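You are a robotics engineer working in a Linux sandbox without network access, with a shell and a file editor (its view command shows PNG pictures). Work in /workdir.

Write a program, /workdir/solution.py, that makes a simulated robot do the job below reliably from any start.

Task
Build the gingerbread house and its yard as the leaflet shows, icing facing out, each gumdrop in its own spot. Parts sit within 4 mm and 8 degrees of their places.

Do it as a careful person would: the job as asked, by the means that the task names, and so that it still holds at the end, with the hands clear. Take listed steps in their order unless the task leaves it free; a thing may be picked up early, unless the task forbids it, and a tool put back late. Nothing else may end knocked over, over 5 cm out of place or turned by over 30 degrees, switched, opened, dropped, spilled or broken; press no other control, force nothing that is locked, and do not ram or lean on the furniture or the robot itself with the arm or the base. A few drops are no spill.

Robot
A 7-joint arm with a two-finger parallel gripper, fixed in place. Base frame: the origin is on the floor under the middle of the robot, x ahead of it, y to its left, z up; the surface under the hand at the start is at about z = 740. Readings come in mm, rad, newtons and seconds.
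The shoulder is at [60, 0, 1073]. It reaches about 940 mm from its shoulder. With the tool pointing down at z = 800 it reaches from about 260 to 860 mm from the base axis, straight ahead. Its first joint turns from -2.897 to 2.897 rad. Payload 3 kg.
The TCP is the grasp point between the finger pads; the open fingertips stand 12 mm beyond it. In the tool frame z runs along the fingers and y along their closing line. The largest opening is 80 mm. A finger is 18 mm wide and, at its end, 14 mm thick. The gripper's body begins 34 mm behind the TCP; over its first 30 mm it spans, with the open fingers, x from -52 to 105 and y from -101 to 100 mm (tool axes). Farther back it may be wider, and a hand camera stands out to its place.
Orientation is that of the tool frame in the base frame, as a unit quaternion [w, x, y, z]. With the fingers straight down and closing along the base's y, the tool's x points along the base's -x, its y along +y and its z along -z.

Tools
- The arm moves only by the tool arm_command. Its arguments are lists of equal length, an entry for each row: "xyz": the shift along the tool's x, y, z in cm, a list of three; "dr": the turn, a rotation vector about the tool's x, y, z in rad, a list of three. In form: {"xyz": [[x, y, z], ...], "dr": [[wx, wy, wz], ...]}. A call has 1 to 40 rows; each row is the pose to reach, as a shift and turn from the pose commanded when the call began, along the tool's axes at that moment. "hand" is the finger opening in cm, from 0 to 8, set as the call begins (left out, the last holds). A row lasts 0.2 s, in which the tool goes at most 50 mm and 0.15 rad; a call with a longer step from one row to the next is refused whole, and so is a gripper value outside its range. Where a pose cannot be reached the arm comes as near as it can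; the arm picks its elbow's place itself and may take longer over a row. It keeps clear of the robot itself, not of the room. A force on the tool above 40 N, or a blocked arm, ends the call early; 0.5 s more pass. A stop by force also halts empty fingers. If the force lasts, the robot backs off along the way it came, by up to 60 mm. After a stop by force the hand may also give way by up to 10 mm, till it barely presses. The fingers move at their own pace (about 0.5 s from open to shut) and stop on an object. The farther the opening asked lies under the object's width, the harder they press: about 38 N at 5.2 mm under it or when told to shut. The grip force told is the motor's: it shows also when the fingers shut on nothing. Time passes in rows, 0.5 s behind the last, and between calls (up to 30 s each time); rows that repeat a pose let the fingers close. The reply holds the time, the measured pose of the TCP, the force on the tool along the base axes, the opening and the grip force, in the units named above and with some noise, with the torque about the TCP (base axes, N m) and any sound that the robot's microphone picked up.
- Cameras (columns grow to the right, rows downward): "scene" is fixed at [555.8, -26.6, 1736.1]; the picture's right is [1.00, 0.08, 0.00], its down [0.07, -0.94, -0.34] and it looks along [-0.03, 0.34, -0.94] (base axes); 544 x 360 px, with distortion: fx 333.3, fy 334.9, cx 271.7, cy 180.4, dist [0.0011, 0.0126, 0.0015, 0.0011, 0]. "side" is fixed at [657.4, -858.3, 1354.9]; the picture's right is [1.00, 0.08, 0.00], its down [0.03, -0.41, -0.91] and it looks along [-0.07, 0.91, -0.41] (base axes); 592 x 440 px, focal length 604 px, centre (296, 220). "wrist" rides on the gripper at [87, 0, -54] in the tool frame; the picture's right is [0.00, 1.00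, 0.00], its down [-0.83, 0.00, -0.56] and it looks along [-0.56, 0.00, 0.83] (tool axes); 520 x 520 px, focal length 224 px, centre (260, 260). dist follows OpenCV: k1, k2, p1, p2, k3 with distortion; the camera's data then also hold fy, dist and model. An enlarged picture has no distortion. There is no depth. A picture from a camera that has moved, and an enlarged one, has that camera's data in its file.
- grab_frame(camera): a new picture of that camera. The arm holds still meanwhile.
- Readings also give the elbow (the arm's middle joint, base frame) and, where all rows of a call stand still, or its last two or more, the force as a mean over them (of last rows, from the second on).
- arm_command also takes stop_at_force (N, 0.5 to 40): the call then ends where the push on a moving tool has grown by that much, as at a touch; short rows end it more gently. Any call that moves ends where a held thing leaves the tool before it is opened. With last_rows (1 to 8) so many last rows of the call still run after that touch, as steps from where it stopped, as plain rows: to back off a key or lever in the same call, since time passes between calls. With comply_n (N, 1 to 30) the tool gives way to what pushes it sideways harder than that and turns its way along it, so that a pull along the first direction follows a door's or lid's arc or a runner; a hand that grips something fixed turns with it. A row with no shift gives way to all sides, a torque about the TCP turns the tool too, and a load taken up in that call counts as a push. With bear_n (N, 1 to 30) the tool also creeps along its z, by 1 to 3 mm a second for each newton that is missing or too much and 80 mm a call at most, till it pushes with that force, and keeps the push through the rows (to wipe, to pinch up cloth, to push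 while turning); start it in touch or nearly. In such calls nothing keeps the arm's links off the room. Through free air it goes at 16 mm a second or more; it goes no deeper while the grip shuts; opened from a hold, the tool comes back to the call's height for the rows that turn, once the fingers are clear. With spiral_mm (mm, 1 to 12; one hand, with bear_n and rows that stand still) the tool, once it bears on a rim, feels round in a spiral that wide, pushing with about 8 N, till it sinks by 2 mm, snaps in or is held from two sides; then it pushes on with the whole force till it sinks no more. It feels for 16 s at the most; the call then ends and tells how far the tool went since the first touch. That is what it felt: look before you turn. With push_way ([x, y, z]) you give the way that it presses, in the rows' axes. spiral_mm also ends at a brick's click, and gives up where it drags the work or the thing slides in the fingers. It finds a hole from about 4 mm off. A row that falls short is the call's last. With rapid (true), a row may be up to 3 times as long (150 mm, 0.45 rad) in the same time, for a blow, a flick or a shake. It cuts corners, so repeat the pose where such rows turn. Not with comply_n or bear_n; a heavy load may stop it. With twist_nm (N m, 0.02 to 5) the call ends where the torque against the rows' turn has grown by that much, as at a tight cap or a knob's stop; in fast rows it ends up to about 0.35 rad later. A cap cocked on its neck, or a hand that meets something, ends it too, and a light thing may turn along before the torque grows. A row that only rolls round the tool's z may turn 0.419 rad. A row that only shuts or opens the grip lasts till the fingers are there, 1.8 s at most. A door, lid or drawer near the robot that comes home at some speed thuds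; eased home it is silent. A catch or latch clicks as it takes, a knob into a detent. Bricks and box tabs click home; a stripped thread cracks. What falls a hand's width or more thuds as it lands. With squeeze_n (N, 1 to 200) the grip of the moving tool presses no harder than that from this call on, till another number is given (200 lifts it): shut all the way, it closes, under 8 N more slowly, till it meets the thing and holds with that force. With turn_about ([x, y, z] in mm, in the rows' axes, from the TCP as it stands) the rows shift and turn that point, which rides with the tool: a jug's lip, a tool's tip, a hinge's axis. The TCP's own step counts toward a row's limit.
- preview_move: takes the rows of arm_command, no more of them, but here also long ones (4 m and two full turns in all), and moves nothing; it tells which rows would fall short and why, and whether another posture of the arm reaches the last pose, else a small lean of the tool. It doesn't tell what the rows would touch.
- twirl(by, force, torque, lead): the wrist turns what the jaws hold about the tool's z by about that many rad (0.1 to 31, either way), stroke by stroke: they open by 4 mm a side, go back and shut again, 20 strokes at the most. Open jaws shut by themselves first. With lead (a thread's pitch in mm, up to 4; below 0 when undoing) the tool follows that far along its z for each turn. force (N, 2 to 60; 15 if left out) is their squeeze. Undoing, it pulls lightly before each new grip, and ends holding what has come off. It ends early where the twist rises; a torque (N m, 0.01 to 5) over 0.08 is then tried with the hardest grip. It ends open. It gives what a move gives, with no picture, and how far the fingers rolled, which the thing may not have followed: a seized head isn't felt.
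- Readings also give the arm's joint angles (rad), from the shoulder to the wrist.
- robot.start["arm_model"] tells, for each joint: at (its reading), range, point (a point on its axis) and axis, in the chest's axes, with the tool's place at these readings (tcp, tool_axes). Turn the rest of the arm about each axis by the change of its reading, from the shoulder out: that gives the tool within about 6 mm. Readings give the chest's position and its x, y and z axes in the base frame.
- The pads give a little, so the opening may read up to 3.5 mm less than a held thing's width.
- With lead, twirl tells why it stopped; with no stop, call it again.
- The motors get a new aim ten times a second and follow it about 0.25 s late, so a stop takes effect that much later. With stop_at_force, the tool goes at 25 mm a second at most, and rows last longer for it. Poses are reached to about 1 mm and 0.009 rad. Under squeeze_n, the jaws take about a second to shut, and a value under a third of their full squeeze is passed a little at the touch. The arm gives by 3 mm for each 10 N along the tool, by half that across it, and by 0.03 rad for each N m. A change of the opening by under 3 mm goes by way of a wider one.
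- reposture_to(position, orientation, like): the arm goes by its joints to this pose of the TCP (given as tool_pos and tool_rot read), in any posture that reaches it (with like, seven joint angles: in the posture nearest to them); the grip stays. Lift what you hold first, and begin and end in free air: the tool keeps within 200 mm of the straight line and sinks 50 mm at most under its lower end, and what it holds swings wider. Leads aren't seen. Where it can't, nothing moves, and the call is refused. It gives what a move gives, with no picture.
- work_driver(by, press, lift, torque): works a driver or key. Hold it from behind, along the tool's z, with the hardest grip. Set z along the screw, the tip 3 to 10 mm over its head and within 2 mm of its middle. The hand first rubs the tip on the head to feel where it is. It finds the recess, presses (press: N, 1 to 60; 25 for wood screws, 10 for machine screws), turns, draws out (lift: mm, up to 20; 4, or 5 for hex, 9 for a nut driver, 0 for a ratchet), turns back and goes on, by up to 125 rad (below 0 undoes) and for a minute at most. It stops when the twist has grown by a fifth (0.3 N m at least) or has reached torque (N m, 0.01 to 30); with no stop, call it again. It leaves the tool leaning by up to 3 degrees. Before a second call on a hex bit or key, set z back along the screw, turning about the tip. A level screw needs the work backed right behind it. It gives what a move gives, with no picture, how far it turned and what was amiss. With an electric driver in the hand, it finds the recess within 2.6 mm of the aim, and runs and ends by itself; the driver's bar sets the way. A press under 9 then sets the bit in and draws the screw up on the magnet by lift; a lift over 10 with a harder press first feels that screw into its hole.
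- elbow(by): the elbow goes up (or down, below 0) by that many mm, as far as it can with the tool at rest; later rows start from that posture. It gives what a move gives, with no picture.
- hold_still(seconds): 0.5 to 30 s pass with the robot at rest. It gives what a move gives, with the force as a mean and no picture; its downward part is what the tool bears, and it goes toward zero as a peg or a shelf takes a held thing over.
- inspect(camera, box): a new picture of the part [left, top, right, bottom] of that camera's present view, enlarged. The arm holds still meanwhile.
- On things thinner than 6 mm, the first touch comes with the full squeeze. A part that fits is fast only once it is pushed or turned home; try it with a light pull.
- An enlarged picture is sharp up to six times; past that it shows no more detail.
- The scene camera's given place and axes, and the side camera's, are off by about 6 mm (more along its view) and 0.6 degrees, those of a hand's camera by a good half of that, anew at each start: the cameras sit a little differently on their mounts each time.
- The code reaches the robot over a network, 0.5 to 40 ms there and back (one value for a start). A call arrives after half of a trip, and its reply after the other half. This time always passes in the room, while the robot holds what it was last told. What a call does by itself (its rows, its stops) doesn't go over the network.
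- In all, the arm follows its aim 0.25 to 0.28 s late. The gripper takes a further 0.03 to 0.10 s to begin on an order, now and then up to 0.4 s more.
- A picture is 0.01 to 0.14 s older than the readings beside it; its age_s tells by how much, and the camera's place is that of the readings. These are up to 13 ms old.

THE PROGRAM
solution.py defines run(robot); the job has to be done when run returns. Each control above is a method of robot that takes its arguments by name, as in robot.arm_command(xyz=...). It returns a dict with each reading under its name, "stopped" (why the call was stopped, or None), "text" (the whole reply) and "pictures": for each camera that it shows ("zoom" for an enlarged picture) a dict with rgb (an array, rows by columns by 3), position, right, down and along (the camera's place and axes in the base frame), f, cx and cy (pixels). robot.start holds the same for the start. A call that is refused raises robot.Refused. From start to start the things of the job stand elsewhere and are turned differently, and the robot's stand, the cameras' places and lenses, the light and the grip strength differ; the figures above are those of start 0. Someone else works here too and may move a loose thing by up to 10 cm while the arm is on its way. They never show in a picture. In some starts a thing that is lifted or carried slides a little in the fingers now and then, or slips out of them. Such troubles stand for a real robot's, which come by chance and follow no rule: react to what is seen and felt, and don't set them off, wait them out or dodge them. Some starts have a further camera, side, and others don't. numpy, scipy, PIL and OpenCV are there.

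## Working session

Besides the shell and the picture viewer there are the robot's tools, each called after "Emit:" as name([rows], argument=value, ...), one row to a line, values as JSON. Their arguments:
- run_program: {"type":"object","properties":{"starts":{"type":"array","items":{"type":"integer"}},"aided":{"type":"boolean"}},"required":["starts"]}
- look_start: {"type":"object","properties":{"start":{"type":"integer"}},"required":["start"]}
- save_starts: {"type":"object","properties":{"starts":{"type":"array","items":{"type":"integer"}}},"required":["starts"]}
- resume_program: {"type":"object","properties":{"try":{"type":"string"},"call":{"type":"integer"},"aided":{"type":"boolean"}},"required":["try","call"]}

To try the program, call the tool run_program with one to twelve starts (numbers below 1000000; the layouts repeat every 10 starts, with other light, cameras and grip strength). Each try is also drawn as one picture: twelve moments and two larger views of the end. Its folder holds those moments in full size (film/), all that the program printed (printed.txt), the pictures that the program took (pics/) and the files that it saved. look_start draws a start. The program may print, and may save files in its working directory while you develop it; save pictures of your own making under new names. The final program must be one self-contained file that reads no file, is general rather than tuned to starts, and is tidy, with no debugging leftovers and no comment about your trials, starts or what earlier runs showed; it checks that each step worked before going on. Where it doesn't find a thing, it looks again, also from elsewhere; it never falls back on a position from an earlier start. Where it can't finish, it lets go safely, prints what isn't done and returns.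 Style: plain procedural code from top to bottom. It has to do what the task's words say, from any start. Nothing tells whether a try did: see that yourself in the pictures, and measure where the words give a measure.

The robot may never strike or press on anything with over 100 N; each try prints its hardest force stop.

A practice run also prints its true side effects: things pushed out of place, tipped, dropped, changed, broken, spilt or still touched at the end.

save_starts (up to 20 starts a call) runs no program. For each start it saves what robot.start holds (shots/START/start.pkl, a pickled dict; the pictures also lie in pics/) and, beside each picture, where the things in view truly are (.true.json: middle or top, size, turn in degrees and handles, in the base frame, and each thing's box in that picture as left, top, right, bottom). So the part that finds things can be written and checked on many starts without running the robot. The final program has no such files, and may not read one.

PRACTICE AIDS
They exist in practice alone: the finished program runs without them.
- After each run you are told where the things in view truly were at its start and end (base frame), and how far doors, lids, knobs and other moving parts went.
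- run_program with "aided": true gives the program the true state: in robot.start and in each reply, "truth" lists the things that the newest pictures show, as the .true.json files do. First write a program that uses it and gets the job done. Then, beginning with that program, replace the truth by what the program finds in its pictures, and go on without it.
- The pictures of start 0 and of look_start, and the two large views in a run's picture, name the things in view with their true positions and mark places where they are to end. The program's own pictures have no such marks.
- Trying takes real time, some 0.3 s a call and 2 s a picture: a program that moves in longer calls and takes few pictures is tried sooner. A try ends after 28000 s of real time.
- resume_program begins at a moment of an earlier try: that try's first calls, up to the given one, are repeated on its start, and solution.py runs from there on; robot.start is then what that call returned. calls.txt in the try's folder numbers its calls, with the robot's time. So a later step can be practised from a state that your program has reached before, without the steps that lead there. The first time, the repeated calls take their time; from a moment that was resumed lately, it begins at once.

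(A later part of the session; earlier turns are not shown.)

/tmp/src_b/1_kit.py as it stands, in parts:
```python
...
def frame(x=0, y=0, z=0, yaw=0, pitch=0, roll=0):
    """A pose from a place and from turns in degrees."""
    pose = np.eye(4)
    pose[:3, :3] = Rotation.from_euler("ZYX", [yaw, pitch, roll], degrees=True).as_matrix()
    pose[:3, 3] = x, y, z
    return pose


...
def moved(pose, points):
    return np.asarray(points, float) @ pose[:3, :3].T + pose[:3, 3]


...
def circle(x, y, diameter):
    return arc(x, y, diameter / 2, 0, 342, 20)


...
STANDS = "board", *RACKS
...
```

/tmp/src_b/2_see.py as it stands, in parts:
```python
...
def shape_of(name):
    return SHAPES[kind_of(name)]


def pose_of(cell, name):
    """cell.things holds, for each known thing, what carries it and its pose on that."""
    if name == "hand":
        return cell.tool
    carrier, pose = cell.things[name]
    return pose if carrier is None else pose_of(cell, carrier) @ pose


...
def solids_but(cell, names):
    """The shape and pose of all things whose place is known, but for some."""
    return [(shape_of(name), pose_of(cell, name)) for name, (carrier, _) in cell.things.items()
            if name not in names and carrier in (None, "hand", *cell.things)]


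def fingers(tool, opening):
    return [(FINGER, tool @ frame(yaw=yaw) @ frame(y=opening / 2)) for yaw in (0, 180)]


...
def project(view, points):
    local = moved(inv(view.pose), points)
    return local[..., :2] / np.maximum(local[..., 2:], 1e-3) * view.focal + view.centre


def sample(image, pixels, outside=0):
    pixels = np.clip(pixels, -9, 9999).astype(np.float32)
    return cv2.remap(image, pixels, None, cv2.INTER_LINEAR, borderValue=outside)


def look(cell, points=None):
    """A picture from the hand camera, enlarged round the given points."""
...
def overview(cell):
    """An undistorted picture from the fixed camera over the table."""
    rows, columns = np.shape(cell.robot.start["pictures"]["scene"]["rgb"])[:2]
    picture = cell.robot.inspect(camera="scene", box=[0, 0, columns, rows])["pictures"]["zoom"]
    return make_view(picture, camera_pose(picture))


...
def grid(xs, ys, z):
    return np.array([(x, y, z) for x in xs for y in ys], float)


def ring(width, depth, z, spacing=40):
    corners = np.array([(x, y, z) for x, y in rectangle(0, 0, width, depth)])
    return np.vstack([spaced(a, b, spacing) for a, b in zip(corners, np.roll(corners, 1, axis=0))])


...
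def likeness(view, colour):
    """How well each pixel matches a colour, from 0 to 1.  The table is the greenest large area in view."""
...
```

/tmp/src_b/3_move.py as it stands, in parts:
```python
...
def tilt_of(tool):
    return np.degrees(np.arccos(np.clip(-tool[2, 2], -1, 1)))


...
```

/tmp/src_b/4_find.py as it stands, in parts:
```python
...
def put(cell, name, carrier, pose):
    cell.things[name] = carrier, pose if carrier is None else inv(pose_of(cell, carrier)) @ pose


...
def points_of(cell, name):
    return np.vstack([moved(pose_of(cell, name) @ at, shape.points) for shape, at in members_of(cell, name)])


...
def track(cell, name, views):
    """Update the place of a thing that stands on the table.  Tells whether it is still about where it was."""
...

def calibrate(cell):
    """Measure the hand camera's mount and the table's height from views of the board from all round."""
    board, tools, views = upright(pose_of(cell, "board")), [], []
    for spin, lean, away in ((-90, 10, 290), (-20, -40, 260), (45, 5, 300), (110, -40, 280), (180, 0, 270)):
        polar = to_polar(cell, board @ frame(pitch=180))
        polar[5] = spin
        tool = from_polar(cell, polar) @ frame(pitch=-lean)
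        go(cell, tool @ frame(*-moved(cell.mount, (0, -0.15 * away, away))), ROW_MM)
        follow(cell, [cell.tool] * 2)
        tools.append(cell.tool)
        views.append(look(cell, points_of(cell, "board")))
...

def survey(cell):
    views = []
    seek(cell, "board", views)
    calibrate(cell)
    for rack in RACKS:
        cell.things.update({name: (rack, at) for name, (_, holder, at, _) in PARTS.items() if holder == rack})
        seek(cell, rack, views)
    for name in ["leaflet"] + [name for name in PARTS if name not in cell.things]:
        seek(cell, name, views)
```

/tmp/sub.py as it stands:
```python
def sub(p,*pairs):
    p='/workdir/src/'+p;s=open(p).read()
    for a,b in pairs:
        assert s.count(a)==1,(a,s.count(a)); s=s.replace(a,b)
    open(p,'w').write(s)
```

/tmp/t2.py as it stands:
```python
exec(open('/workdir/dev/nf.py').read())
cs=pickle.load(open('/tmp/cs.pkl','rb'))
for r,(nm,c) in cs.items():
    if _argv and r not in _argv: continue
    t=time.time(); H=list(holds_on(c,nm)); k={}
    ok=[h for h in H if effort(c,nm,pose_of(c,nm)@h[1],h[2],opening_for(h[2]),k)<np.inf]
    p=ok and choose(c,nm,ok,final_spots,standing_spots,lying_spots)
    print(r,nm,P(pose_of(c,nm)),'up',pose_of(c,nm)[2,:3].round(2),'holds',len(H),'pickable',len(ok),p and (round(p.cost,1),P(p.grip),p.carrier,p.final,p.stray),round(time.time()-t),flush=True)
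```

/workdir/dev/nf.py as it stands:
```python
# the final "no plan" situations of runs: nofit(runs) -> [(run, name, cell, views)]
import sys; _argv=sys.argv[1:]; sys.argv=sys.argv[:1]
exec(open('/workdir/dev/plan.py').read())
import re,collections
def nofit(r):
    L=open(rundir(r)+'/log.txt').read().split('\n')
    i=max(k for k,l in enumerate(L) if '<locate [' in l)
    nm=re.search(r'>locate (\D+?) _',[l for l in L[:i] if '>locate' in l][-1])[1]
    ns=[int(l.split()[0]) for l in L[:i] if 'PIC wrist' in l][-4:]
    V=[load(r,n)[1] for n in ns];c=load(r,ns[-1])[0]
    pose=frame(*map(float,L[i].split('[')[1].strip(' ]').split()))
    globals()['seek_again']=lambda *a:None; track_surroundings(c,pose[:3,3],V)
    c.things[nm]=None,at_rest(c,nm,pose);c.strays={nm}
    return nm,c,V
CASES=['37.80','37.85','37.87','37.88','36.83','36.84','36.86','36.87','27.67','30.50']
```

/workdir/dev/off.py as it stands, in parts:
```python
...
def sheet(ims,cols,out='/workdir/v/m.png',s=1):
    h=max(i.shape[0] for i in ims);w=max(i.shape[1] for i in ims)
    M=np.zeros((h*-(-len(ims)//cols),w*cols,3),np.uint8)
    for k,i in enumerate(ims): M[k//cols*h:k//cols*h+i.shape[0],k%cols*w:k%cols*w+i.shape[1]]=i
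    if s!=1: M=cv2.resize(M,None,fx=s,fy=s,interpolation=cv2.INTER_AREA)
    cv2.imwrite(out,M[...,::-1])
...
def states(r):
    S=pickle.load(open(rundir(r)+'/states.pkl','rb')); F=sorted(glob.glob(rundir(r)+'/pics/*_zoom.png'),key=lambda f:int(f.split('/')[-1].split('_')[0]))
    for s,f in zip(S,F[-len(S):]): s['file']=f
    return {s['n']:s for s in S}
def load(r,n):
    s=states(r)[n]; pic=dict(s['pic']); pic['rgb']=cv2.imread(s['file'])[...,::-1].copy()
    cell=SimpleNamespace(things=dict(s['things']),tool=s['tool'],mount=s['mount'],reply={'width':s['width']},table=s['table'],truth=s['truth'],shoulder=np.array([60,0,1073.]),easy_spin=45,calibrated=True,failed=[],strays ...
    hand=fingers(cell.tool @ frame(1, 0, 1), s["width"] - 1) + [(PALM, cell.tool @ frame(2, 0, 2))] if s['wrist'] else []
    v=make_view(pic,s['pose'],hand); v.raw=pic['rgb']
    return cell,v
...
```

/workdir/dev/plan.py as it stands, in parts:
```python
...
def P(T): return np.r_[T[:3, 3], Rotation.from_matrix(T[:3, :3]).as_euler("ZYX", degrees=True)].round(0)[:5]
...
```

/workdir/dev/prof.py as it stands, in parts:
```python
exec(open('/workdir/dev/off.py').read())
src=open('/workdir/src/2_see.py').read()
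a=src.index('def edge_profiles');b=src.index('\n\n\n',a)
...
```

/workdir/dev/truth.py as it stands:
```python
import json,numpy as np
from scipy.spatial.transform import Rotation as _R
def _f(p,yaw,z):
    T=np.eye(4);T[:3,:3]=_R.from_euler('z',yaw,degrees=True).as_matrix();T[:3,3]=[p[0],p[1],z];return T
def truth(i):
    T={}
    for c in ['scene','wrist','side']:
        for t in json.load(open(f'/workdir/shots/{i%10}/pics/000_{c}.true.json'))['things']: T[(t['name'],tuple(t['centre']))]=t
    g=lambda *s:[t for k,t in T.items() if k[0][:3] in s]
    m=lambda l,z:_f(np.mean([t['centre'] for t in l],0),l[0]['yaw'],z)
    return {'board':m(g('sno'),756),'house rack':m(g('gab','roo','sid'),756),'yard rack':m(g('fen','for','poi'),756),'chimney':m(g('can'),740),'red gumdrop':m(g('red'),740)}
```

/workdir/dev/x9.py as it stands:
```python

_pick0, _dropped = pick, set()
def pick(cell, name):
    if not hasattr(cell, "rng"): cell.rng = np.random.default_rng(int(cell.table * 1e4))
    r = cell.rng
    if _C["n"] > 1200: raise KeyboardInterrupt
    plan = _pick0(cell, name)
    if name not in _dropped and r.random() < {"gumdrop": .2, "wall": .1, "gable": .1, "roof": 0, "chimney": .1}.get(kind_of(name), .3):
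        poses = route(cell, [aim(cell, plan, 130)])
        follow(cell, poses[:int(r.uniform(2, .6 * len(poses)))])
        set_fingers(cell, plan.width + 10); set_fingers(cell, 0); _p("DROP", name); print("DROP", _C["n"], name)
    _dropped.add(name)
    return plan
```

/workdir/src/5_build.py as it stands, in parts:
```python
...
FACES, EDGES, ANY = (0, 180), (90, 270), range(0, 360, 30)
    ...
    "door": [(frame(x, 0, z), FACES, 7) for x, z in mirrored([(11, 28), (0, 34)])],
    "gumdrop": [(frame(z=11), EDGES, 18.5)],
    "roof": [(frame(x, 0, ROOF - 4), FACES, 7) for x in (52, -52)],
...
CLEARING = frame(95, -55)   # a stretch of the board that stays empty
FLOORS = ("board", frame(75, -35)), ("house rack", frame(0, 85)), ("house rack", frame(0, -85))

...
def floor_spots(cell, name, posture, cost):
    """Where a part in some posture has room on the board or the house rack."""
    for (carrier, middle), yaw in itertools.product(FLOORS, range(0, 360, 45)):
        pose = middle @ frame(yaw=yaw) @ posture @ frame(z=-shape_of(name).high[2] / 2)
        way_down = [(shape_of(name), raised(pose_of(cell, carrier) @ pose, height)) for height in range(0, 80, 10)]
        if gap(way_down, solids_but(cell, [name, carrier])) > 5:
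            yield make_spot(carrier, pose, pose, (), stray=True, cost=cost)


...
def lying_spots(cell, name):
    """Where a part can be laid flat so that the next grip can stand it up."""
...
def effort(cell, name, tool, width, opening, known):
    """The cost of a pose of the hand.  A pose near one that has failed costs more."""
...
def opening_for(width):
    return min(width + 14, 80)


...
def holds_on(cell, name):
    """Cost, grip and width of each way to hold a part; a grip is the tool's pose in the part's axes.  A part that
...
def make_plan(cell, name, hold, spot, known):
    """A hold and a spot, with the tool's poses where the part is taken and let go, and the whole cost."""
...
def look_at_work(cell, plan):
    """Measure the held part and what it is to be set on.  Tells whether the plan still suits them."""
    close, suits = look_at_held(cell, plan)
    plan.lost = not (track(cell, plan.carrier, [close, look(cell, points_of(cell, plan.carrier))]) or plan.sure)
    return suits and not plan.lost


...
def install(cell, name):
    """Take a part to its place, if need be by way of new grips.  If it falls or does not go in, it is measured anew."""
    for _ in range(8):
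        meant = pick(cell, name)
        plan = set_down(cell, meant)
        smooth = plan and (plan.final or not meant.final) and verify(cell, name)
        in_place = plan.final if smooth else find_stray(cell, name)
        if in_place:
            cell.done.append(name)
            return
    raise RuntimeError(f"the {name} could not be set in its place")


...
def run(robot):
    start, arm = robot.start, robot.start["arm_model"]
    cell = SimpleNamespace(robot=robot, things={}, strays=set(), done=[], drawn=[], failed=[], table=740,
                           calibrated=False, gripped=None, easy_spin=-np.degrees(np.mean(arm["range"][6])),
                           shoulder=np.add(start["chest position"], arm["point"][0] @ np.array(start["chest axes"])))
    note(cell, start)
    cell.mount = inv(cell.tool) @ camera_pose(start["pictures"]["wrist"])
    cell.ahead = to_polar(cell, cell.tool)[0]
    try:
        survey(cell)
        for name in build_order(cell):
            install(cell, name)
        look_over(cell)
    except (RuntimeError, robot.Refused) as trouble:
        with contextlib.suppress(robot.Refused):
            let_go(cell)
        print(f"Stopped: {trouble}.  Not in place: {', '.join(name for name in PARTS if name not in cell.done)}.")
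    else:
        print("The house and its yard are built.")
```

View /workdir/v/m.png

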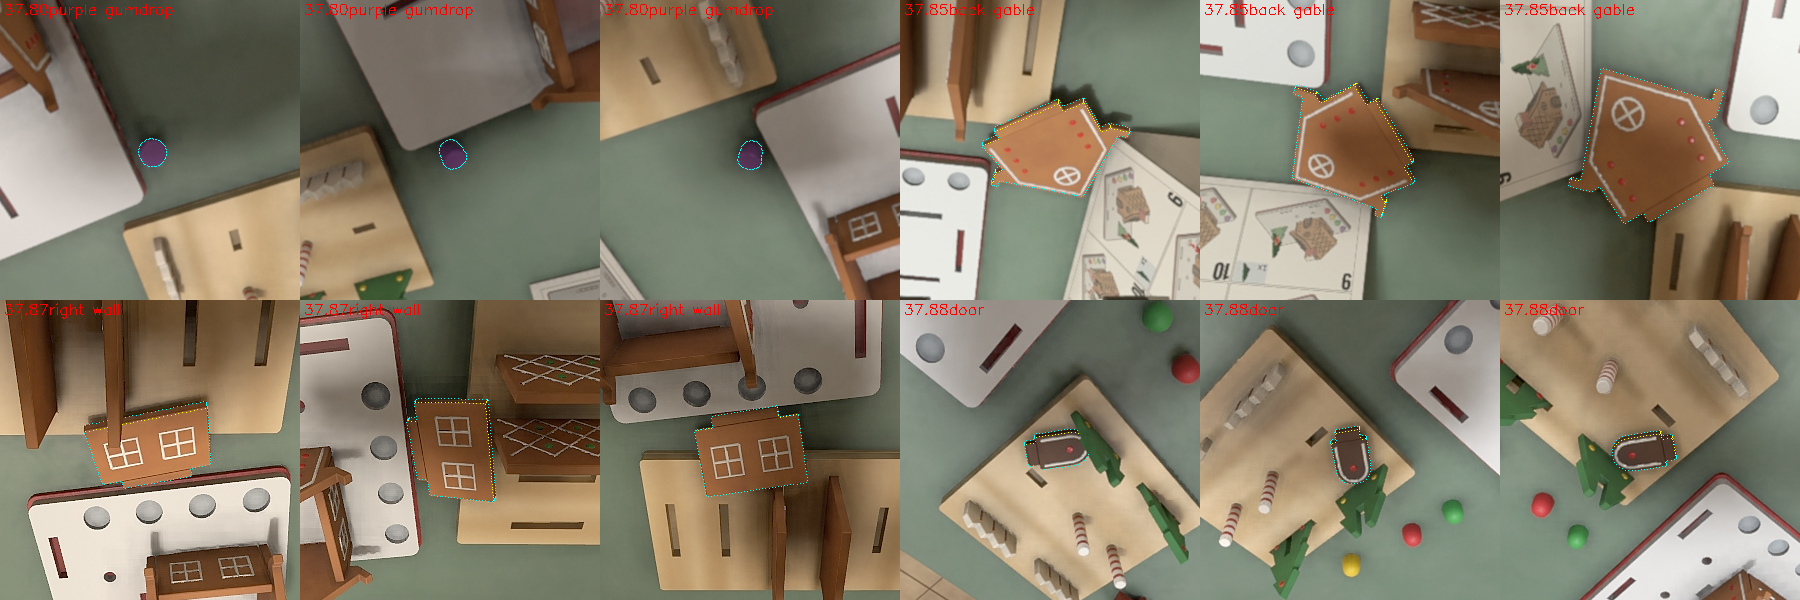

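```bash
cd /workdir && cat > /tmp/t6.py <<'E'
exec(open('/workdir/dev/nf.py').read())
cs=pickle.load(open('/tmp/cs.pkl','rb'))
for r in _argv:
    nm,c=cs[r]
    H=list(holds_on(c,nm)); k={}
    ok=[h for h in H if effort(c,nm,pose_of(c,nm)@h[1],h[2],opening_for(h[2]),k)<np.inf]
    flat=frame(z=shape_of(nm).high[1], roll=np.copysign(90, pose_of(c, nm)[2, 1]))
    F=list(floor_spots(c,nm,flat,0)); L=lying_spots(c,nm)
    print(r,'floor',len(F),'lying',len(L))
    for h in ok:
        T=pose_of(c,nm)@h[1]
        low=min(moved(flat@p,s.points)[:,2].min() for s,p in fingers(h[1],h[2]+8))
        print(round(h[0],1),P(h[1]),round(h[2]),'tilt',round(tilt_of(T)),'low',round(low,2),[ (lambda p: p and round(p.cost))(make_plan(c,nm,h,s,k)) for s in F[:8]])
E
(OMP_NUM_THREADS=1 timeout 500 python3 /tmp/t6.py 37.85 >/tmp/a0 &  OMP_NUM_THREADS=1 timeout 500 python3 /tmp/t6.py 37.88 >/tmp/a1; wait); cat /tmp/a0 /tmp/a1
```

```text
37.85 floor 8 lying 0
11.0 [ -0.  -9. -11. -90. -90.] 60 tilt 13 low 0.77 [19, 17, 15, 15, 15, 15, 15, 15]
10.7 [ -0.  -9. -13.  90. -80.] 60 tilt 22 low -0.83 [None, 22, None, None, None, None, None, None]
11.5 [ -0. -11. -13.  90. -80.] 60 tilt 22 low 0.77 [16, 21, 14, 14, 14, 14, 14, 14]
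10.1 [ -0.  -7. -13.  90. -70.] 60 tilt 32 low -3.63 [None, 27, None, None, None, None, None, None]
11.5 [ -0. -10. -14.  90. -70.] 60 tilt 32 low -0.83 [None, 22, 19, None, None, None, None, None]
12.3 [ -0. -12. -15.  90. -70.] 60 tilt 32 low 0.77 [16, 22, 17, 16, 16, 15, 15, 15]
12.7 [ -0. -11. -12. -90.  60.] 60 tilt 41 low -0.83 [None, 16, 19, None, None, None, None, None]
13.5 [ -0. -12. -12. -90.  60.] 60 tilt 41 low 0.77 [18, 16, 17, 30, 26, 18, 19, 18]
10.1 [ -0.  -7. -13. -90.  70.] 60 tilt 32 low -3.63 [None, 17, None, None, None, None, None, None]
11.5 [ -0. -10. -14. -90.  70.] 60 tilt 32 low -0.83 [None, 12, 15, None, None, None, None, None]
12.3 [ -0. -12. -15. -90.  70.] 60 tilt 32 low 0.77 [15, 13, 13, 16, 22, 15, 15, 15]
37.88 floor 24 lying 7
6.5 [ -0. -15.  17. -90. -40.] 30 tilt 50 low 3.37 [None, None, None, None, None, None, None, None]
7.9 [ -0. -18.  17. -90. -40.] 30 tilt 50 low 6.17 [None, None, None, None, None, None, None, None]
8.7 [ -0. -19.  17. -90. -40.] 30 tilt 50 low 7.77 [None, None, None, None, None, None, None, None]
9.5 [ -0. -17.  17. -90. -40.] 30 tilt 50 low 5.37 [None, None, None, None, None, None, None, None]
10.9 [ -0. -20.  17. -90. -40.] 30 tilt 50 low 8.17 [None, None, None, None, None, None, None, None]
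11.7 [ -0. -21.  17. -90. -40.] 30 tilt 50 low 9.77 [None, None, None, None, None, None, None, None]
11.7 [ -0. -21.  17.  90.  40.] 30 tilt 50 low 9.77 [None, None, None, None, None, None, None, None]
13.3 [ -0. -13.   4. -90. -50.] 29 tilt 40 low 0.77 [None, None, None, 39, None, None, None, None]
12.1 [ -0. -12.   6. -90. -60.] 29 tilt 30 low 0.77 [29, None, None, None, None, None, None, None]
11.3 [ -0. -12.   9. -90. -70.] 29 tilt 20 low 0.77 [30, None, None, None, None, None, None, None]
10.9 [ -0. -11.   7. -90. -80.] 29 tilt 10 low 0.77 [20, 23, 22, None, None, None, None, None]
10.9 [  0. -11.   7.  90.  80.] 29 tilt 10 low 0.77 [19, 21, 25, None, None, None, None, None]
11.3 [ -0. -12.   9.  90.  70.] 29 tilt 20 low 0.77 [20, None, None, None, None, None, None, None]
12.1 [ -0. -12.   6.  90.  60.] 29 tilt 30 low 0.77 [29, None, None, None, None, None, None, None]
13.3 [ -0. -13.   4.  90.  50.] 29 tilt 40 low 0.77 [None, None, None, 47, None, None, None, None]<sys>:0: UserWarning: Gimbal lock detected. Setting third angle to zero since it is not possible to uniquely determine all angles.
```

```bash
cd /workdir && cat > /tmp/e4.py <<'E'
exec(open('/tmp/sub.py').read())
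sub('2_see.py',
('''    """cell.things holds, for each known thing, what carries it and its pose on that."""
    if name == "hand":
        return cell.tool
    carrier, pose = cell.things[name]
    return pose if carrier is None else pose_of(cell, carrier) @ pose
''','''    """cell.things holds, for each known thing, what carries it (None for the table) and its pose on that."""
    if name in (None, "hand"):
        return cell.tool if name else np.eye(4)
    carrier, pose = cell.things[name]
    return pose_of(cell, carrier) @ pose
'''))
sub('4_find.py',
('carrier, pose if carrier is None else inv(pose_of(cell, carrier)) @ pose','carrier, inv(pose_of(cell, carrier)) @ pose'),
('''def survey(cell):
    views = []
''','''def bare_table(cell, view):
    """Points in easy reach round which a view shows nothing but the table."""
    points = grid(range(-640, 641, 20), range(-640, 641, 20), 0)
    points = points[abs(norm(points, axis=1) - 490) < 150] + [*cell.shoulder[:2], cell.table]
    match = sample(likeness(view, "table"), project(view, points[:, None] + ring(100, 100, 0, 25)))
    return points[match.min(1) > 0.4]


def survey(cell):
    views = [overview(cell)]
'''),
('''    calibrate(cell)
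    for rack''','''    calibrate(cell)
    cell.bare = bare_table(cell, views[0])
    for rack'''))
sub('5_build.py',
('"gumdrop": [(frame(z=11), EDGES, 18.5)],','"gumdrop": [(frame(z=11), ANY, 18.5)],'),
('''    """Where a part in some posture has room on the board or the house rack."""
    for (carrier, middle), yaw in itertools.product(FLOORS, range(0, 360, 45)):
''','''    """Where a part in some posture has room on the board, on the house rack or on the emptiest stretch of table."""
    others = np.vstack([moved(pose, shape.points) for shape, pose in solids_but(cell, [name, *STANDS])])
    bare = sorted(cell.bare, key=lambda point: norm((others - point)[:, :2], axis=1).min())
    floors = FLOORS + [(None, frame(*point)) for point in bare[-1:]]
    for (carrier, middle), yaw in itertools.product(floors, range(0, 360, 45)):
'''),
('FLOORS = ("board", frame(75, -35)), ("house rack", frame(0, 85)), ("house rack", frame(0, -85))','FLOORS = [("board", frame(75, -35)), ("house rack", frame(0, 85)), ("house rack", frame(0, -85))]'),
('''    plan.lost = not (track(cell, plan.carrier, [close, look(cell, points_of(cell, plan.carrier))]) or plan.sure)
''','''    if plan.carrier:
        plan.lost = not (track(cell, plan.carrier, [close, look(cell, points_of(cell, plan.carrier))]) or plan.sure)
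'''),
('smooth = plan and (plan.final','smooth = plan and plan.carrier and (plan.final'),
('drawn=[], failed=[], table=740,','drawn=[], failed=[], bare=[], table=740,'),
)
E
python3 /tmp/e4.py; cat >> dev/off.py <<'E'
_load0=load
def load(r,n):
    c,v=_load0(r,n); k=min(states(r)); c.bare=[] if states(r)[k]['wrist'] else bare_table(c,_load0(r,k)[1]); return c,v
E
cat > /tmp/t7.py <<'E'
import sys
__name__='x'
exec(open('/workdir/dev/plan.py').read())
ims=[]
for i in range(80,90):
    r=f'36.{i}';S=states(r); n=min(k for k in S if len(S[k]['things'])==22); n=sorted(S)[sorted(S).index(n)+1]; c=load(r,n)[0]; v=load(r,min(S))[1]
    im=v.raw.copy()
    others = np.vstack([moved(pose, shape.points) for shape, pose in solids_but(c, [*STANDS])])
    b=sorted(c.bare, key=lambda point: norm((others - point)[:, :2], axis=1).min())
    for u in project(v,c.bare): cv2.circle(im,tuple(u.astype(int)),1,(255,255,0),-1)
    if b: cv2.circle(im,tuple(project(v,b[-1]).astype(int)),6,(255,0,0),-1); print(i,len(b),b[-1],norm((others - b[-1])[:, :2], axis=1).min())
    ims.append(cv2.resize(im,(480,320)))
sheet(ims,4)
E
OMP_NUM_THREADS=1 python3 /tmp/t7.py
```

```text
80 10 [640.    80.   739.73] 71.41508791166282
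81 131 [-300.    480.    740.16] 250.10134968220748
82 59 [140.   480.   740.41] 210.219355659398
83 57 [ 40.   440.   739.68] 243.0260371176422
84 64 [  0.   500.   740.42] 219.2432527277634
85 128 [  0.   500.   740.25] 246.93570889565387
86 134 [  0.   500.   739.89] 291.9072051779922
87 63 [-240.    380.    739.82] 177.27392992775293
88 181 [-240.    340.    740.28] 321.51286570278813
89 59 [ 60.   580.   740.32] 267.9630275075923
```

View /workdir/v/m.png

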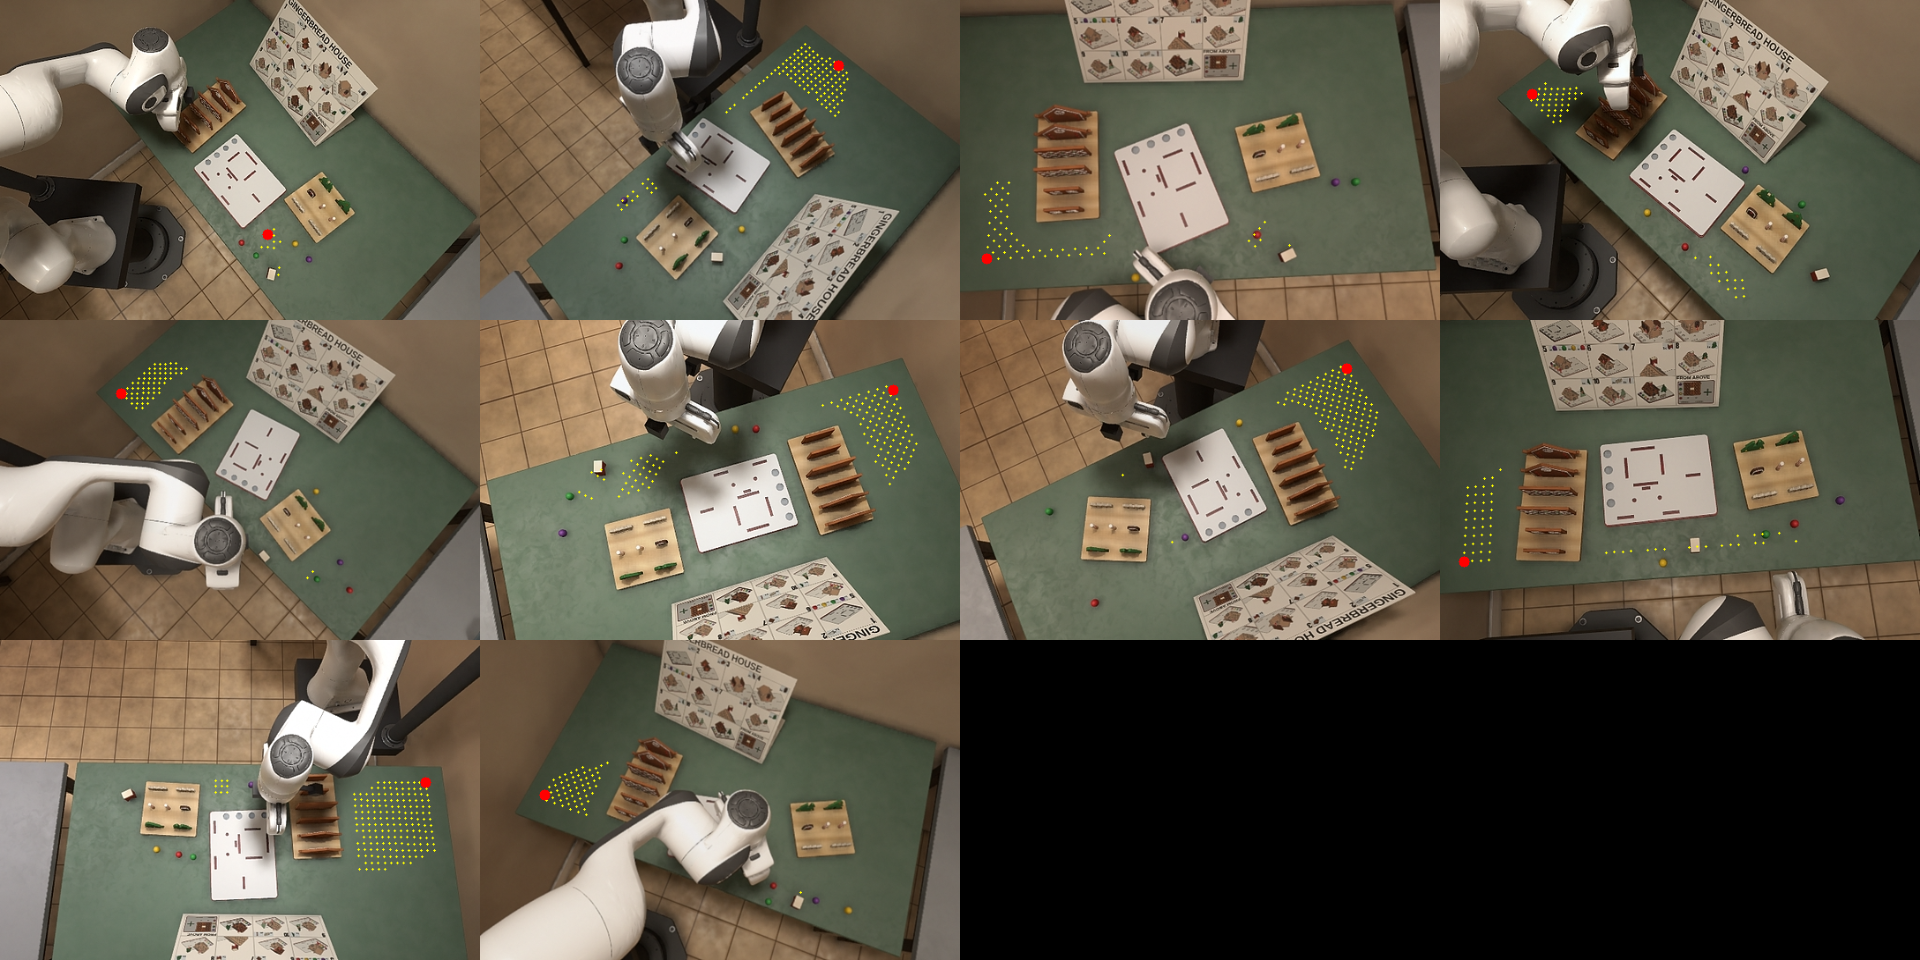

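```bash
cd /workdir; ls runs/036_start83/film | head -20; python3 - <<'E'
import cv2,glob,numpy as np
F=sorted(glob.glob('/workdir/shots/*/pics/*side.png'))[:6]
print(F)
I=[cv2.resize(cv2.imread(f),(592,440)) for f in F]
while len(I)%3: I.append(I[0]*0)
cv2.imwrite('/workdir/v/m.png',np.vstack([np.hstack(I[k:k+3]) for k in range(0,len(I),3)]))
E
```

```text
00_0s.png
01_29s.png
02_52s.png
03_75s.png
04_101s.png
05_130s.png
06_164s.png
07_212s.png
08_294s.png
09_346s.png
10_428s.png
11_516s.png
['/workdir/shots/0/pics/000_side.png', '/workdir/shots/1/pics/000_side.png', '/workdir/shots/10/pics/000_side.png', '/workdir/shots/11/pics/000_side.png', '/workdir/shots/12/pics/000_side.png', '/workdir/shots/13/pics/000_side.png']
```

View /workdir/v/m.png

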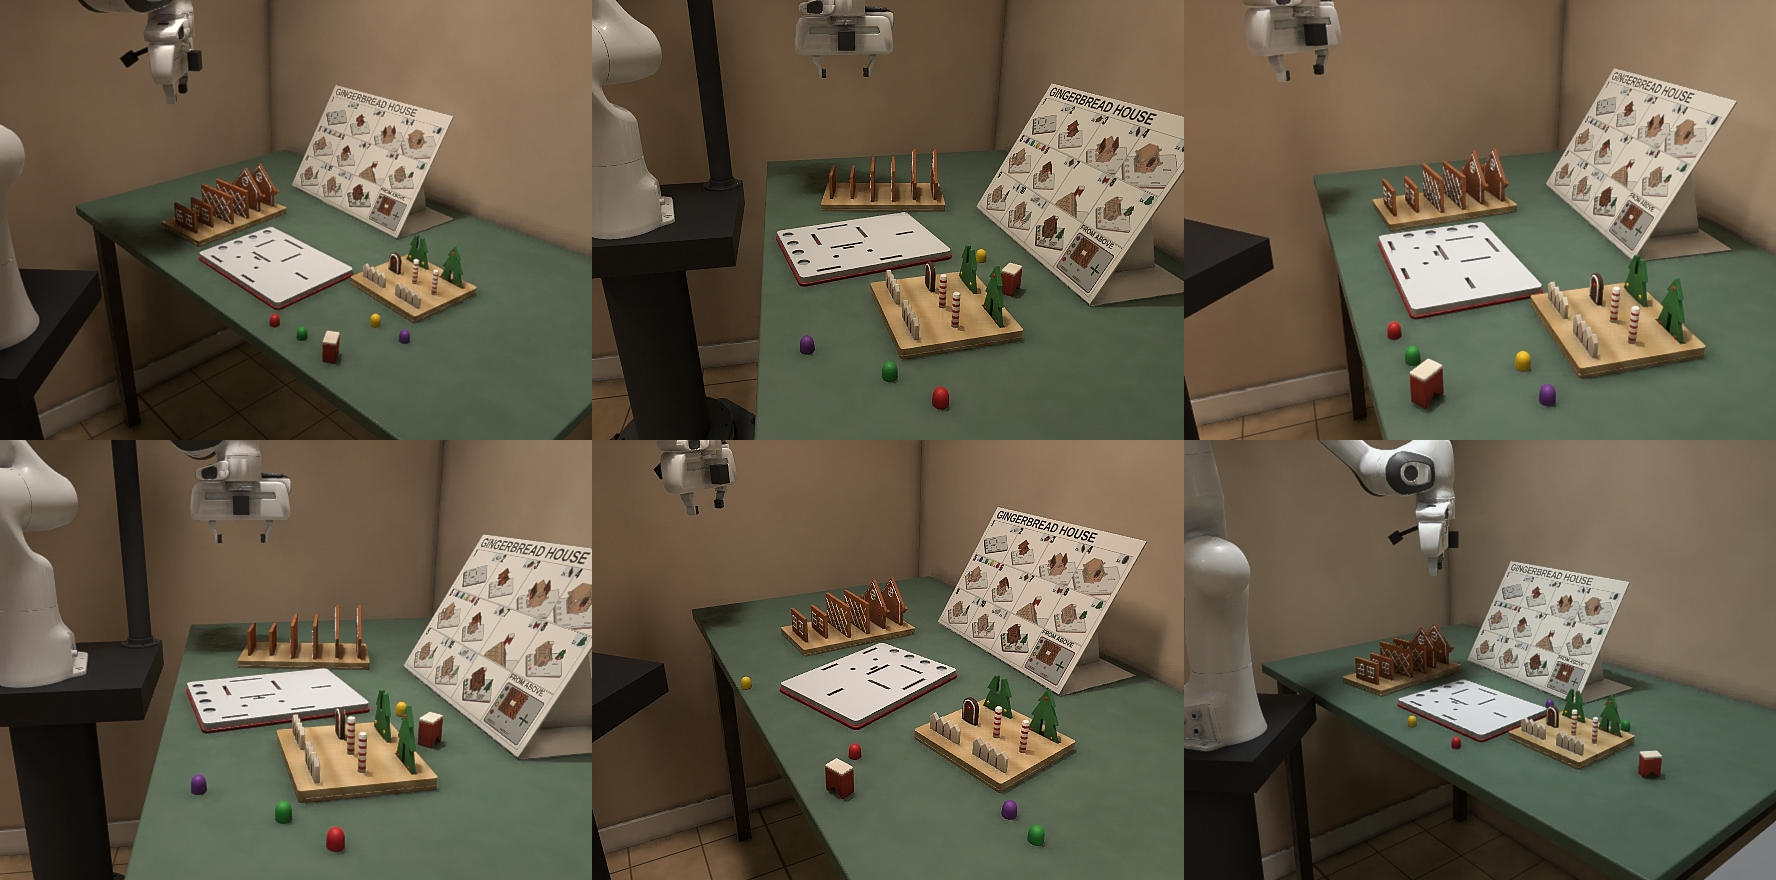

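```bash
cd /workdir && python3 - <<'E'
exec(open('/tmp/sub.py').read())
_s=sub
def sub(p,*pairs): _s(p,*[(b,a) for a,b in pairs if 'gumdrop' not in a])
exec(open('/tmp/e4.py').read().split('\n',1)[1])
_s('5_build.py',('FLOORS = ("board", frame(75, -35)), ("house rack", frame(0, 85)), ("house rack", frame(0, -85))',
'FLOORS = ([("board", frame(x, y)) for x, y in ((75, -35), (108, -73), (108, 73), (-108, -73))]\n          + [("house rack", frame(0, y)) for y in (85, -85)])'))
s=open('dev/off.py').read(); open('dev/off.py','w').write(s[:s.index('_load0=load')])
E
diff -r /tmp/src_b src | grep -c '^[<>]'; (OMP_NUM_THREADS=1 timeout 570 python3 /tmp/t2.py 37.85 36.84 36.87 37.80  &  OMP_NUM_THREADS=1 timeout 570 python3 /tmp/t2.py 37.88 36.86; wait)
```

```text
57
37.88 door [523. 454. 759. -37.   0.] up [ 0. -1. -0.] holds 560 pickable 15 (np.float64(50.2), array([ -0., -11.,   7., -90., -80.]), 'board', False, True) 131
36.86 green gumdrop [705.  76. 766. 104.  -0.] up [-0.  1. -0.] holds 1272 pickable 0 [] 12
37.80 purple gumdrop [682. 270. 760.  -7.   0.] up [ 0.    0.25 -0.97] holds 1782 pickable 10 None 444
37.85 back gable [ 471.  484.  762. -100.    8.] up [-0.13 -0.97 -0.19] holds 104 pickable 11 (np.float64(32.7), array([ -0., -11., -13.,  90., -80.]), 'board', False, True) 29
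36.84 forked tree [687.  71. 770. 137.  80.] up [-0.99 -0.01 -0.17] holds 534 pickable 53 None 94
```

```bash
cd /workdir && python3 - <<'E'
exec(open('/tmp/sub.py').read())
sub('5_build.py',('"gumdrop": [(frame(z=11), ANY, 18.5)],','"gumdrop": [(frame(z=11), EDGES, 18.5)],'))
E
./mk.sh dev/x9.py
```

```text
1752 solution.py
```

Emit:
run_program(starts=[85,88,81,84], aided=true)

```text
start 85: the program ran to its end; ended at 273 s after 159 calls; force stops 0; side effects: none; picture: runs/038_start85/film.png
truly, at the start (base frame, mm): snow board middle [506.0, 257.0, 748.0], turned -46.0 degrees; side wall cookie middle [254.0, 366.0, 778.0], turned -46.0 degrees; gable cookie middle [385.0, 495.0, 803.0], turned -46.0 degrees; roof cookie middle [319.0, 431.0, 786.0], turned -46.0 degrees; fence cookie middle [654.0, 86.0, 766.0], turned -48.0 degrees; peppermint stick middle [732.0, 89.0, 776.0], turned -48.0 degrees; side wall cookie middle [286.0, 399.0, 778.0], turned -46.0 degrees; gable cookie middle [418.0, 527.0, 803.0], turned -46.0 degrees; roof cookie middle [352.0, 463.0, 786.0], turned -46.0 degrees; fence cookie middle [714.0, 19.0, 766.0], turned -48.0 degrees; peppermint stick middle [766.0, 52.0, 776.0], turned -48.0 degrees; door cookie middle [695.0, 130.0, 773.0], turned -48.0 degrees; forked tree cookie middle [743.0, 166.0, 783.0], turned -48.0 degrees; pointed tree cookie middle [804.0, 99.0, 790.0], turned -48.0 degrees; candy chimney middle [601.0, -118.0, 760.0], turned -150.0 degrees; red gumdrop middle [300.0, 207.0, 751.0], turned 5.0 degrees
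truly, at the end (base frame, mm): snow board middle [506.0, 257.0, 748.0], turned -46.0 degrees; side wall cookie middle [480.0, 335.0, 778.0], turned -137.0 degrees; gable cookie middle [478.0, 272.0, 803.0], turned -47.0 degrees; roof cookie middle [319.0, 431.0, 786.0], turned -46.0 degrees; fence cookie middle [654.0, 86.0, 766.0], turned -48.0 degrees; peppermint stick middle [732.0, 89.0, 776.0], turned -48.0 degrees; side wall cookie middle [541.0, 270.0, 778.0], turned 44.0 degrees; gable cookie middle [544.0, 334.0, 803.0], turned 133.0 degrees; roof cookie middle [352.0, 463.0, 786.0], turned -46.0 degrees; fence cookie middle [714.0, 19.0, 766.0], turned -48.0 degrees; peppermint stick middle [766.0, 52.0, 776.0], turned -48.0 degrees; door cookie middle [722.0, 136.0, 759.0], turned -69.0 degrees; forked tree cookie middle [743.0, 166.0, 783.0], turned -48.0 degrees; pointed tree cookie middle [804.0, 99.0, 790.0], turned -48.0 degrees; candy chimney middle [601.0, -118.0, 760.0], turned -150.0 degrees; red gumdrop middle [300.0, 207.0, 751.0], turned 5.0 degrees
DROP 146 door
Stopped: the door could not be picked up.  Not in place: door, purple gumdrop, green gumdrop, yellow gumdrop, red gumdrop, left roof, right roof, chimney, forked tree, pointed tree, left stick, right stick, left fence, right fence.
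real 442 cpu 204

start 88: the program ran to its end; ended at 1555 s after 745 calls; force stops 0; side effects: none; picture: runs/038_start88/film.png
truly, at the start (base frame, mm): snow board middle [357.0, 573.0, 748.0], turned 93.0 degrees; side wall cookie middle [134.0, 334.0, 778.0], turned 3.0 degrees; gable cookie middle [125.0, 518.0, 803.0], turned 3.0 degrees; roof cookie middle [130.0, 426.0, 786.0], turned 3.0 degrees; fence cookie middle [544.0, 375.0, 766.0], turned -2.0 degrees; peppermint stick middle [596.0, 433.0, 776.0], turned -2.0 degrees; side wall cookie middle [132.0, 380.0, 778.0], turned 3.0 degrees; gable cookie middle [123.0, 564.0, 803.0], turned 3.0 degrees; roof cookie middle [127.0, 472.0, 786.0], turned 3.0 degrees; fence cookie middle [634.0, 371.0, 766.0], turned -2.0 degrees; peppermint stick middle [646.0, 431.0, 776.0], turned -2.0 degrees; door cookie middle [541.0, 435.0, 773.0], turned -2.0 degrees; forked tree cookie middle [549.0, 495.0, 783.0], turned -2.0 degrees; pointed tree cookie middle [639.0, 491.0, 790.0], turned -2.0 degrees; candy chimney middle [727.0, 392.0, 760.0], turned 27.0 degrees; red gumdrop middle [559.0, 577.0, 751.0], turned -12.0 degrees
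truly, at the end (base frame, mm): snow board middle [357.0, 573.0, 748.0], turned 93.0 degrees; side wall cookie middle [326.0, 496.0, 778.0], turned 3.0 degrees; gable cookie middle [369.0, 543.0, 803.0], turned 93.0 degrees; roof cookie middle [322.0, 573.0, 833.0], turned -177.0 degrees; fence cookie middle [448.0, 492.0, 766.0], turned 93.0 degrees; peppermint stick middle [407.0, 514.0, 776.0], turned -71.0 degrees; side wall cookie middle [321.0, 586.0, 778.0], turned -177.0 degrees; gable cookie middle [273.0, 539.0, 803.0], turned -87.0 degrees; roof cookie middle [325.0, 509.0, 833.0], turned 3.0 degrees; fence cookie middle [442.0, 602.0, 766.0], turned 93.0 degrees; peppermint stick middle [404.0, 575.0, 776.0], turned 18.0 degrees; door cookie middle [379.0, 544.0, 773.0], turned 93.0 degrees; forked tree cookie middle [353.0, 661.0, 783.0], turned 93.0 degrees; pointed tree cookie middle [353.0, 661.0, 800.0], turned -177.0 degrees; candy chimney middle [324.0, 541.0, 877.0], turned 93.0 degrees; red gumdrop middle [412.0, 457.0, 761.0], turned -119.0 degrees
DROP 300 green gumdrop
DROP 499 left stick
DROP 572 right stick
Stopped: the back gable is lost.  Not in place: back gable.
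real 1564 cpu 639

start 81: the program ran to its end; ended at 1020 s after 591 calls; force stops 0; side effects: none; picture: runs/038_start81/film.png
truly, at the start (base frame, mm): snow board middle [258.0, 452.0, 748.0], turned 101.0 degrees; side wall cookie middle [-13.0, 429.0, 778.0], turned -11.0 degrees; gable cookie middle [23.0, 609.0, 803.0], turned -11.0 degrees; roof cookie middle [5.0, 519.0, 786.0], turned -11.0 degrees; fence cookie middle [459.0, 470.0, 766.0], turned 3.0 degrees; peppermint stick middle [506.0, 532.0, 776.0], turned 3.0 degrees; side wall cookie middle [-4.0, 474.0, 778.0], turned -11.0 degrees; gable cookie middle [32.0, 654.0, 803.0], turned -11.0 degrees; roof cookie middle [14.0, 564.0, 786.0], turned -11.0 degrees; fence cookie middle [549.0, 475.0, 766.0], turned 3.0 degrees; peppermint stick middle [556.0, 535.0, 776.0], turned 3.0 degrees; door cookie middle [451.0, 529.0, 773.0], turned 3.0 degrees; forked tree cookie middle [453.0, 589.0, 783.0], turned 3.0 degrees; pointed tree cookie middle [543.0, 594.0, 790.0], turned 3.0 degrees; candy chimney middle [458.0, 658.0, 760.0], turned -47.0 degrees; red gumdrop middle [679.0, 479.0, 751.0], turned -51.0 degrees
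truly, at the end (base frame, mm): snow board middle [258.0, 452.0, 748.0], turned 101.0 degrees; side wall cookie middle [238.0, 372.0, 778.0], turned 11.0 degrees; gable cookie middle [274.0, 424.0, 803.0], turned 101.0 degrees; roof cookie middle [222.0, 447.0, 833.0], turned -169.0 degrees; fence cookie middle [358.0, 385.0, 766.0], turned 100.0 degrees; peppermint stick middle [315.0, 400.0, 776.0], turned 41.0 degrees; side wall cookie middle [220.0, 460.0, 778.0], turned -169.0 degrees; gable cookie middle [184.0, 407.0, 803.0], turned -79.0 degrees; roof cookie middle [235.0, 384.0, 833.0], turned 11.0 degrees; fence cookie middle [477.0, 578.0, 776.0], turned -87.0 degrees; peppermint stick middle [304.0, 462.0, 776.0], turned 71.0 degrees; door cookie middle [283.0, 426.0, 773.0], turned 101.0 degrees; forked tree cookie middle [241.0, 538.0, 783.0], turned 102.0 degrees; pointed tree cookie middle [241.0, 538.0, 800.0], turned -168.0 degrees; candy chimney middle [230.0, 416.0, 877.0], turned -79.0 degrees; red gumdrop middle [328.0, 345.0, 761.0], turned -96.0 degrees
DROP 222 green gumdrop
DROP 296 red gumdrop
DROP 451 pointed tree
DROP 571 right fence
Stopped: the right fence could not be picked up.  Not in place: right fence.
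real 903 cpu 204

start 84: the program ran to its end; ended at 802 s after 482 calls; force stops 0; side effects: none; picture: runs/038_start84/film.png
truly, at the start (base frame, mm): snow board middle [503.0, 248.0, 748.0], turned 61.0 degrees; side wall cookie middle [182.0, 315.0, 778.0], turned -47.0 degrees; gable cookie middle [317.0, 441.0, 803.0], turned -47.0 degrees; roof cookie middle [249.0, 378.0, 786.0], turned -47.0 degrees; fence cookie middle [549.0, -1.0, 766.0], turned -54.0 degrees; peppermint stick middle [627.0, -5.0, 776.0], turned -54.0 degrees; side wall cookie middle [216.0, 346.0, 778.0], turned -47.0 degrees; gable cookie middle [350.0, 472.0, 803.0], turned -47.0 degrees; roof cookie middle [283.0, 409.0, 786.0], turned -47.0 degrees; fence cookie middle [602.0, -73.0, 766.0], turned -54.0 degrees; peppermint stick middle [656.0, -46.0, 776.0], turned -54.0 degrees; door cookie middle [594.0, 39.0, 773.0], turned -54.0 degrees; forked tree cookie middle [645.0, 70.0, 783.0], turned -54.0 degrees; pointed tree cookie middle [699.0, -2.0, 790.0], turned -54.0 degrees; candy chimney middle [515.0, -103.0, 760.0], turned 130.0 degrees; red gumdrop middle [796.0, -215.0, 751.0], turned 31.0 degrees
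truly, at the end (base frame, mm): snow board middle [503.0, 248.0, 748.0], turned 61.0 degrees; side wall cookie middle [437.0, 199.0, 778.0], turned -28.0 degrees; gable cookie middle [498.0, 217.0, 803.0], turned 61.0 degrees; roof cookie middle [473.0, 267.0, 833.0], turned 151.0 degrees; fence cookie middle [548.0, -1.0, 766.0], turned -54.0 degrees; peppermint stick middle [626.0, -6.0, 776.0], turned -54.0 degrees; side wall cookie middle [479.0, 277.0, 778.0], turned 151.0 degrees; gable cookie middle [419.0, 261.0, 803.0], turned -119.0 degrees; roof cookie middle [443.0, 211.0, 833.0], turned -29.0 degrees; fence cookie middle [602.0, -73.0, 766.0], turned -54.0 degrees; peppermint stick middle [656.0, -46.0, 776.0], turned -54.0 degrees; door cookie middle [507.0, 212.0, 773.0], turned 61.0 degrees; forked tree cookie middle [546.0, 326.0, 783.0], turned 61.0 degrees; pointed tree cookie middle [730.0, 99.0, 760.0], turned 138.0 degrees; candy chimney middle [458.0, 239.0, 877.0], turned -119.0 degrees; red gumdrop middle [489.0, 122.0, 761.0], turned 153.0 degrees
DROP 49 back gable
DROP 472 pointed tree
Stopped: the pointed tree could not be picked up.  Not in place: pointed tree, left stick, right stick, left fence, right fence.
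real 801 cpu 242
```

```bash
cd /workdir && cat > /tmp/t8.py <<'E'
exec(open('/workdir/dev/off.py').read())
S=states('38.88');last=None
for n,s in S.items():
    g=[(np.round(t['centre']).astype(int).tolist(),t['tilt']) for t in s['truth'] or [] if t['name'].startswith('gable') and 250<t['centre'][0]<300]
    if g and g!=last: print(n,g,s['done'][-1:]); last=g
E
python3 /tmp/t8.py
```

```text
46 [([279, 539, 848], 1)] []
49 [([279, 539, 825], 1)] []
59 [([279, 539, 803], 0)] []
123 [([273, 539, 803], 6)] ['left wall']
397 [([273, 539, 803], 7)] ['red gumdrop']
419 [([273, 539, 803], 6)] ['left roof']
438 [([273, 539, 803], 7)] ['right roof']
488 [([273, 539, 803], 6)] ['forked tree']
```

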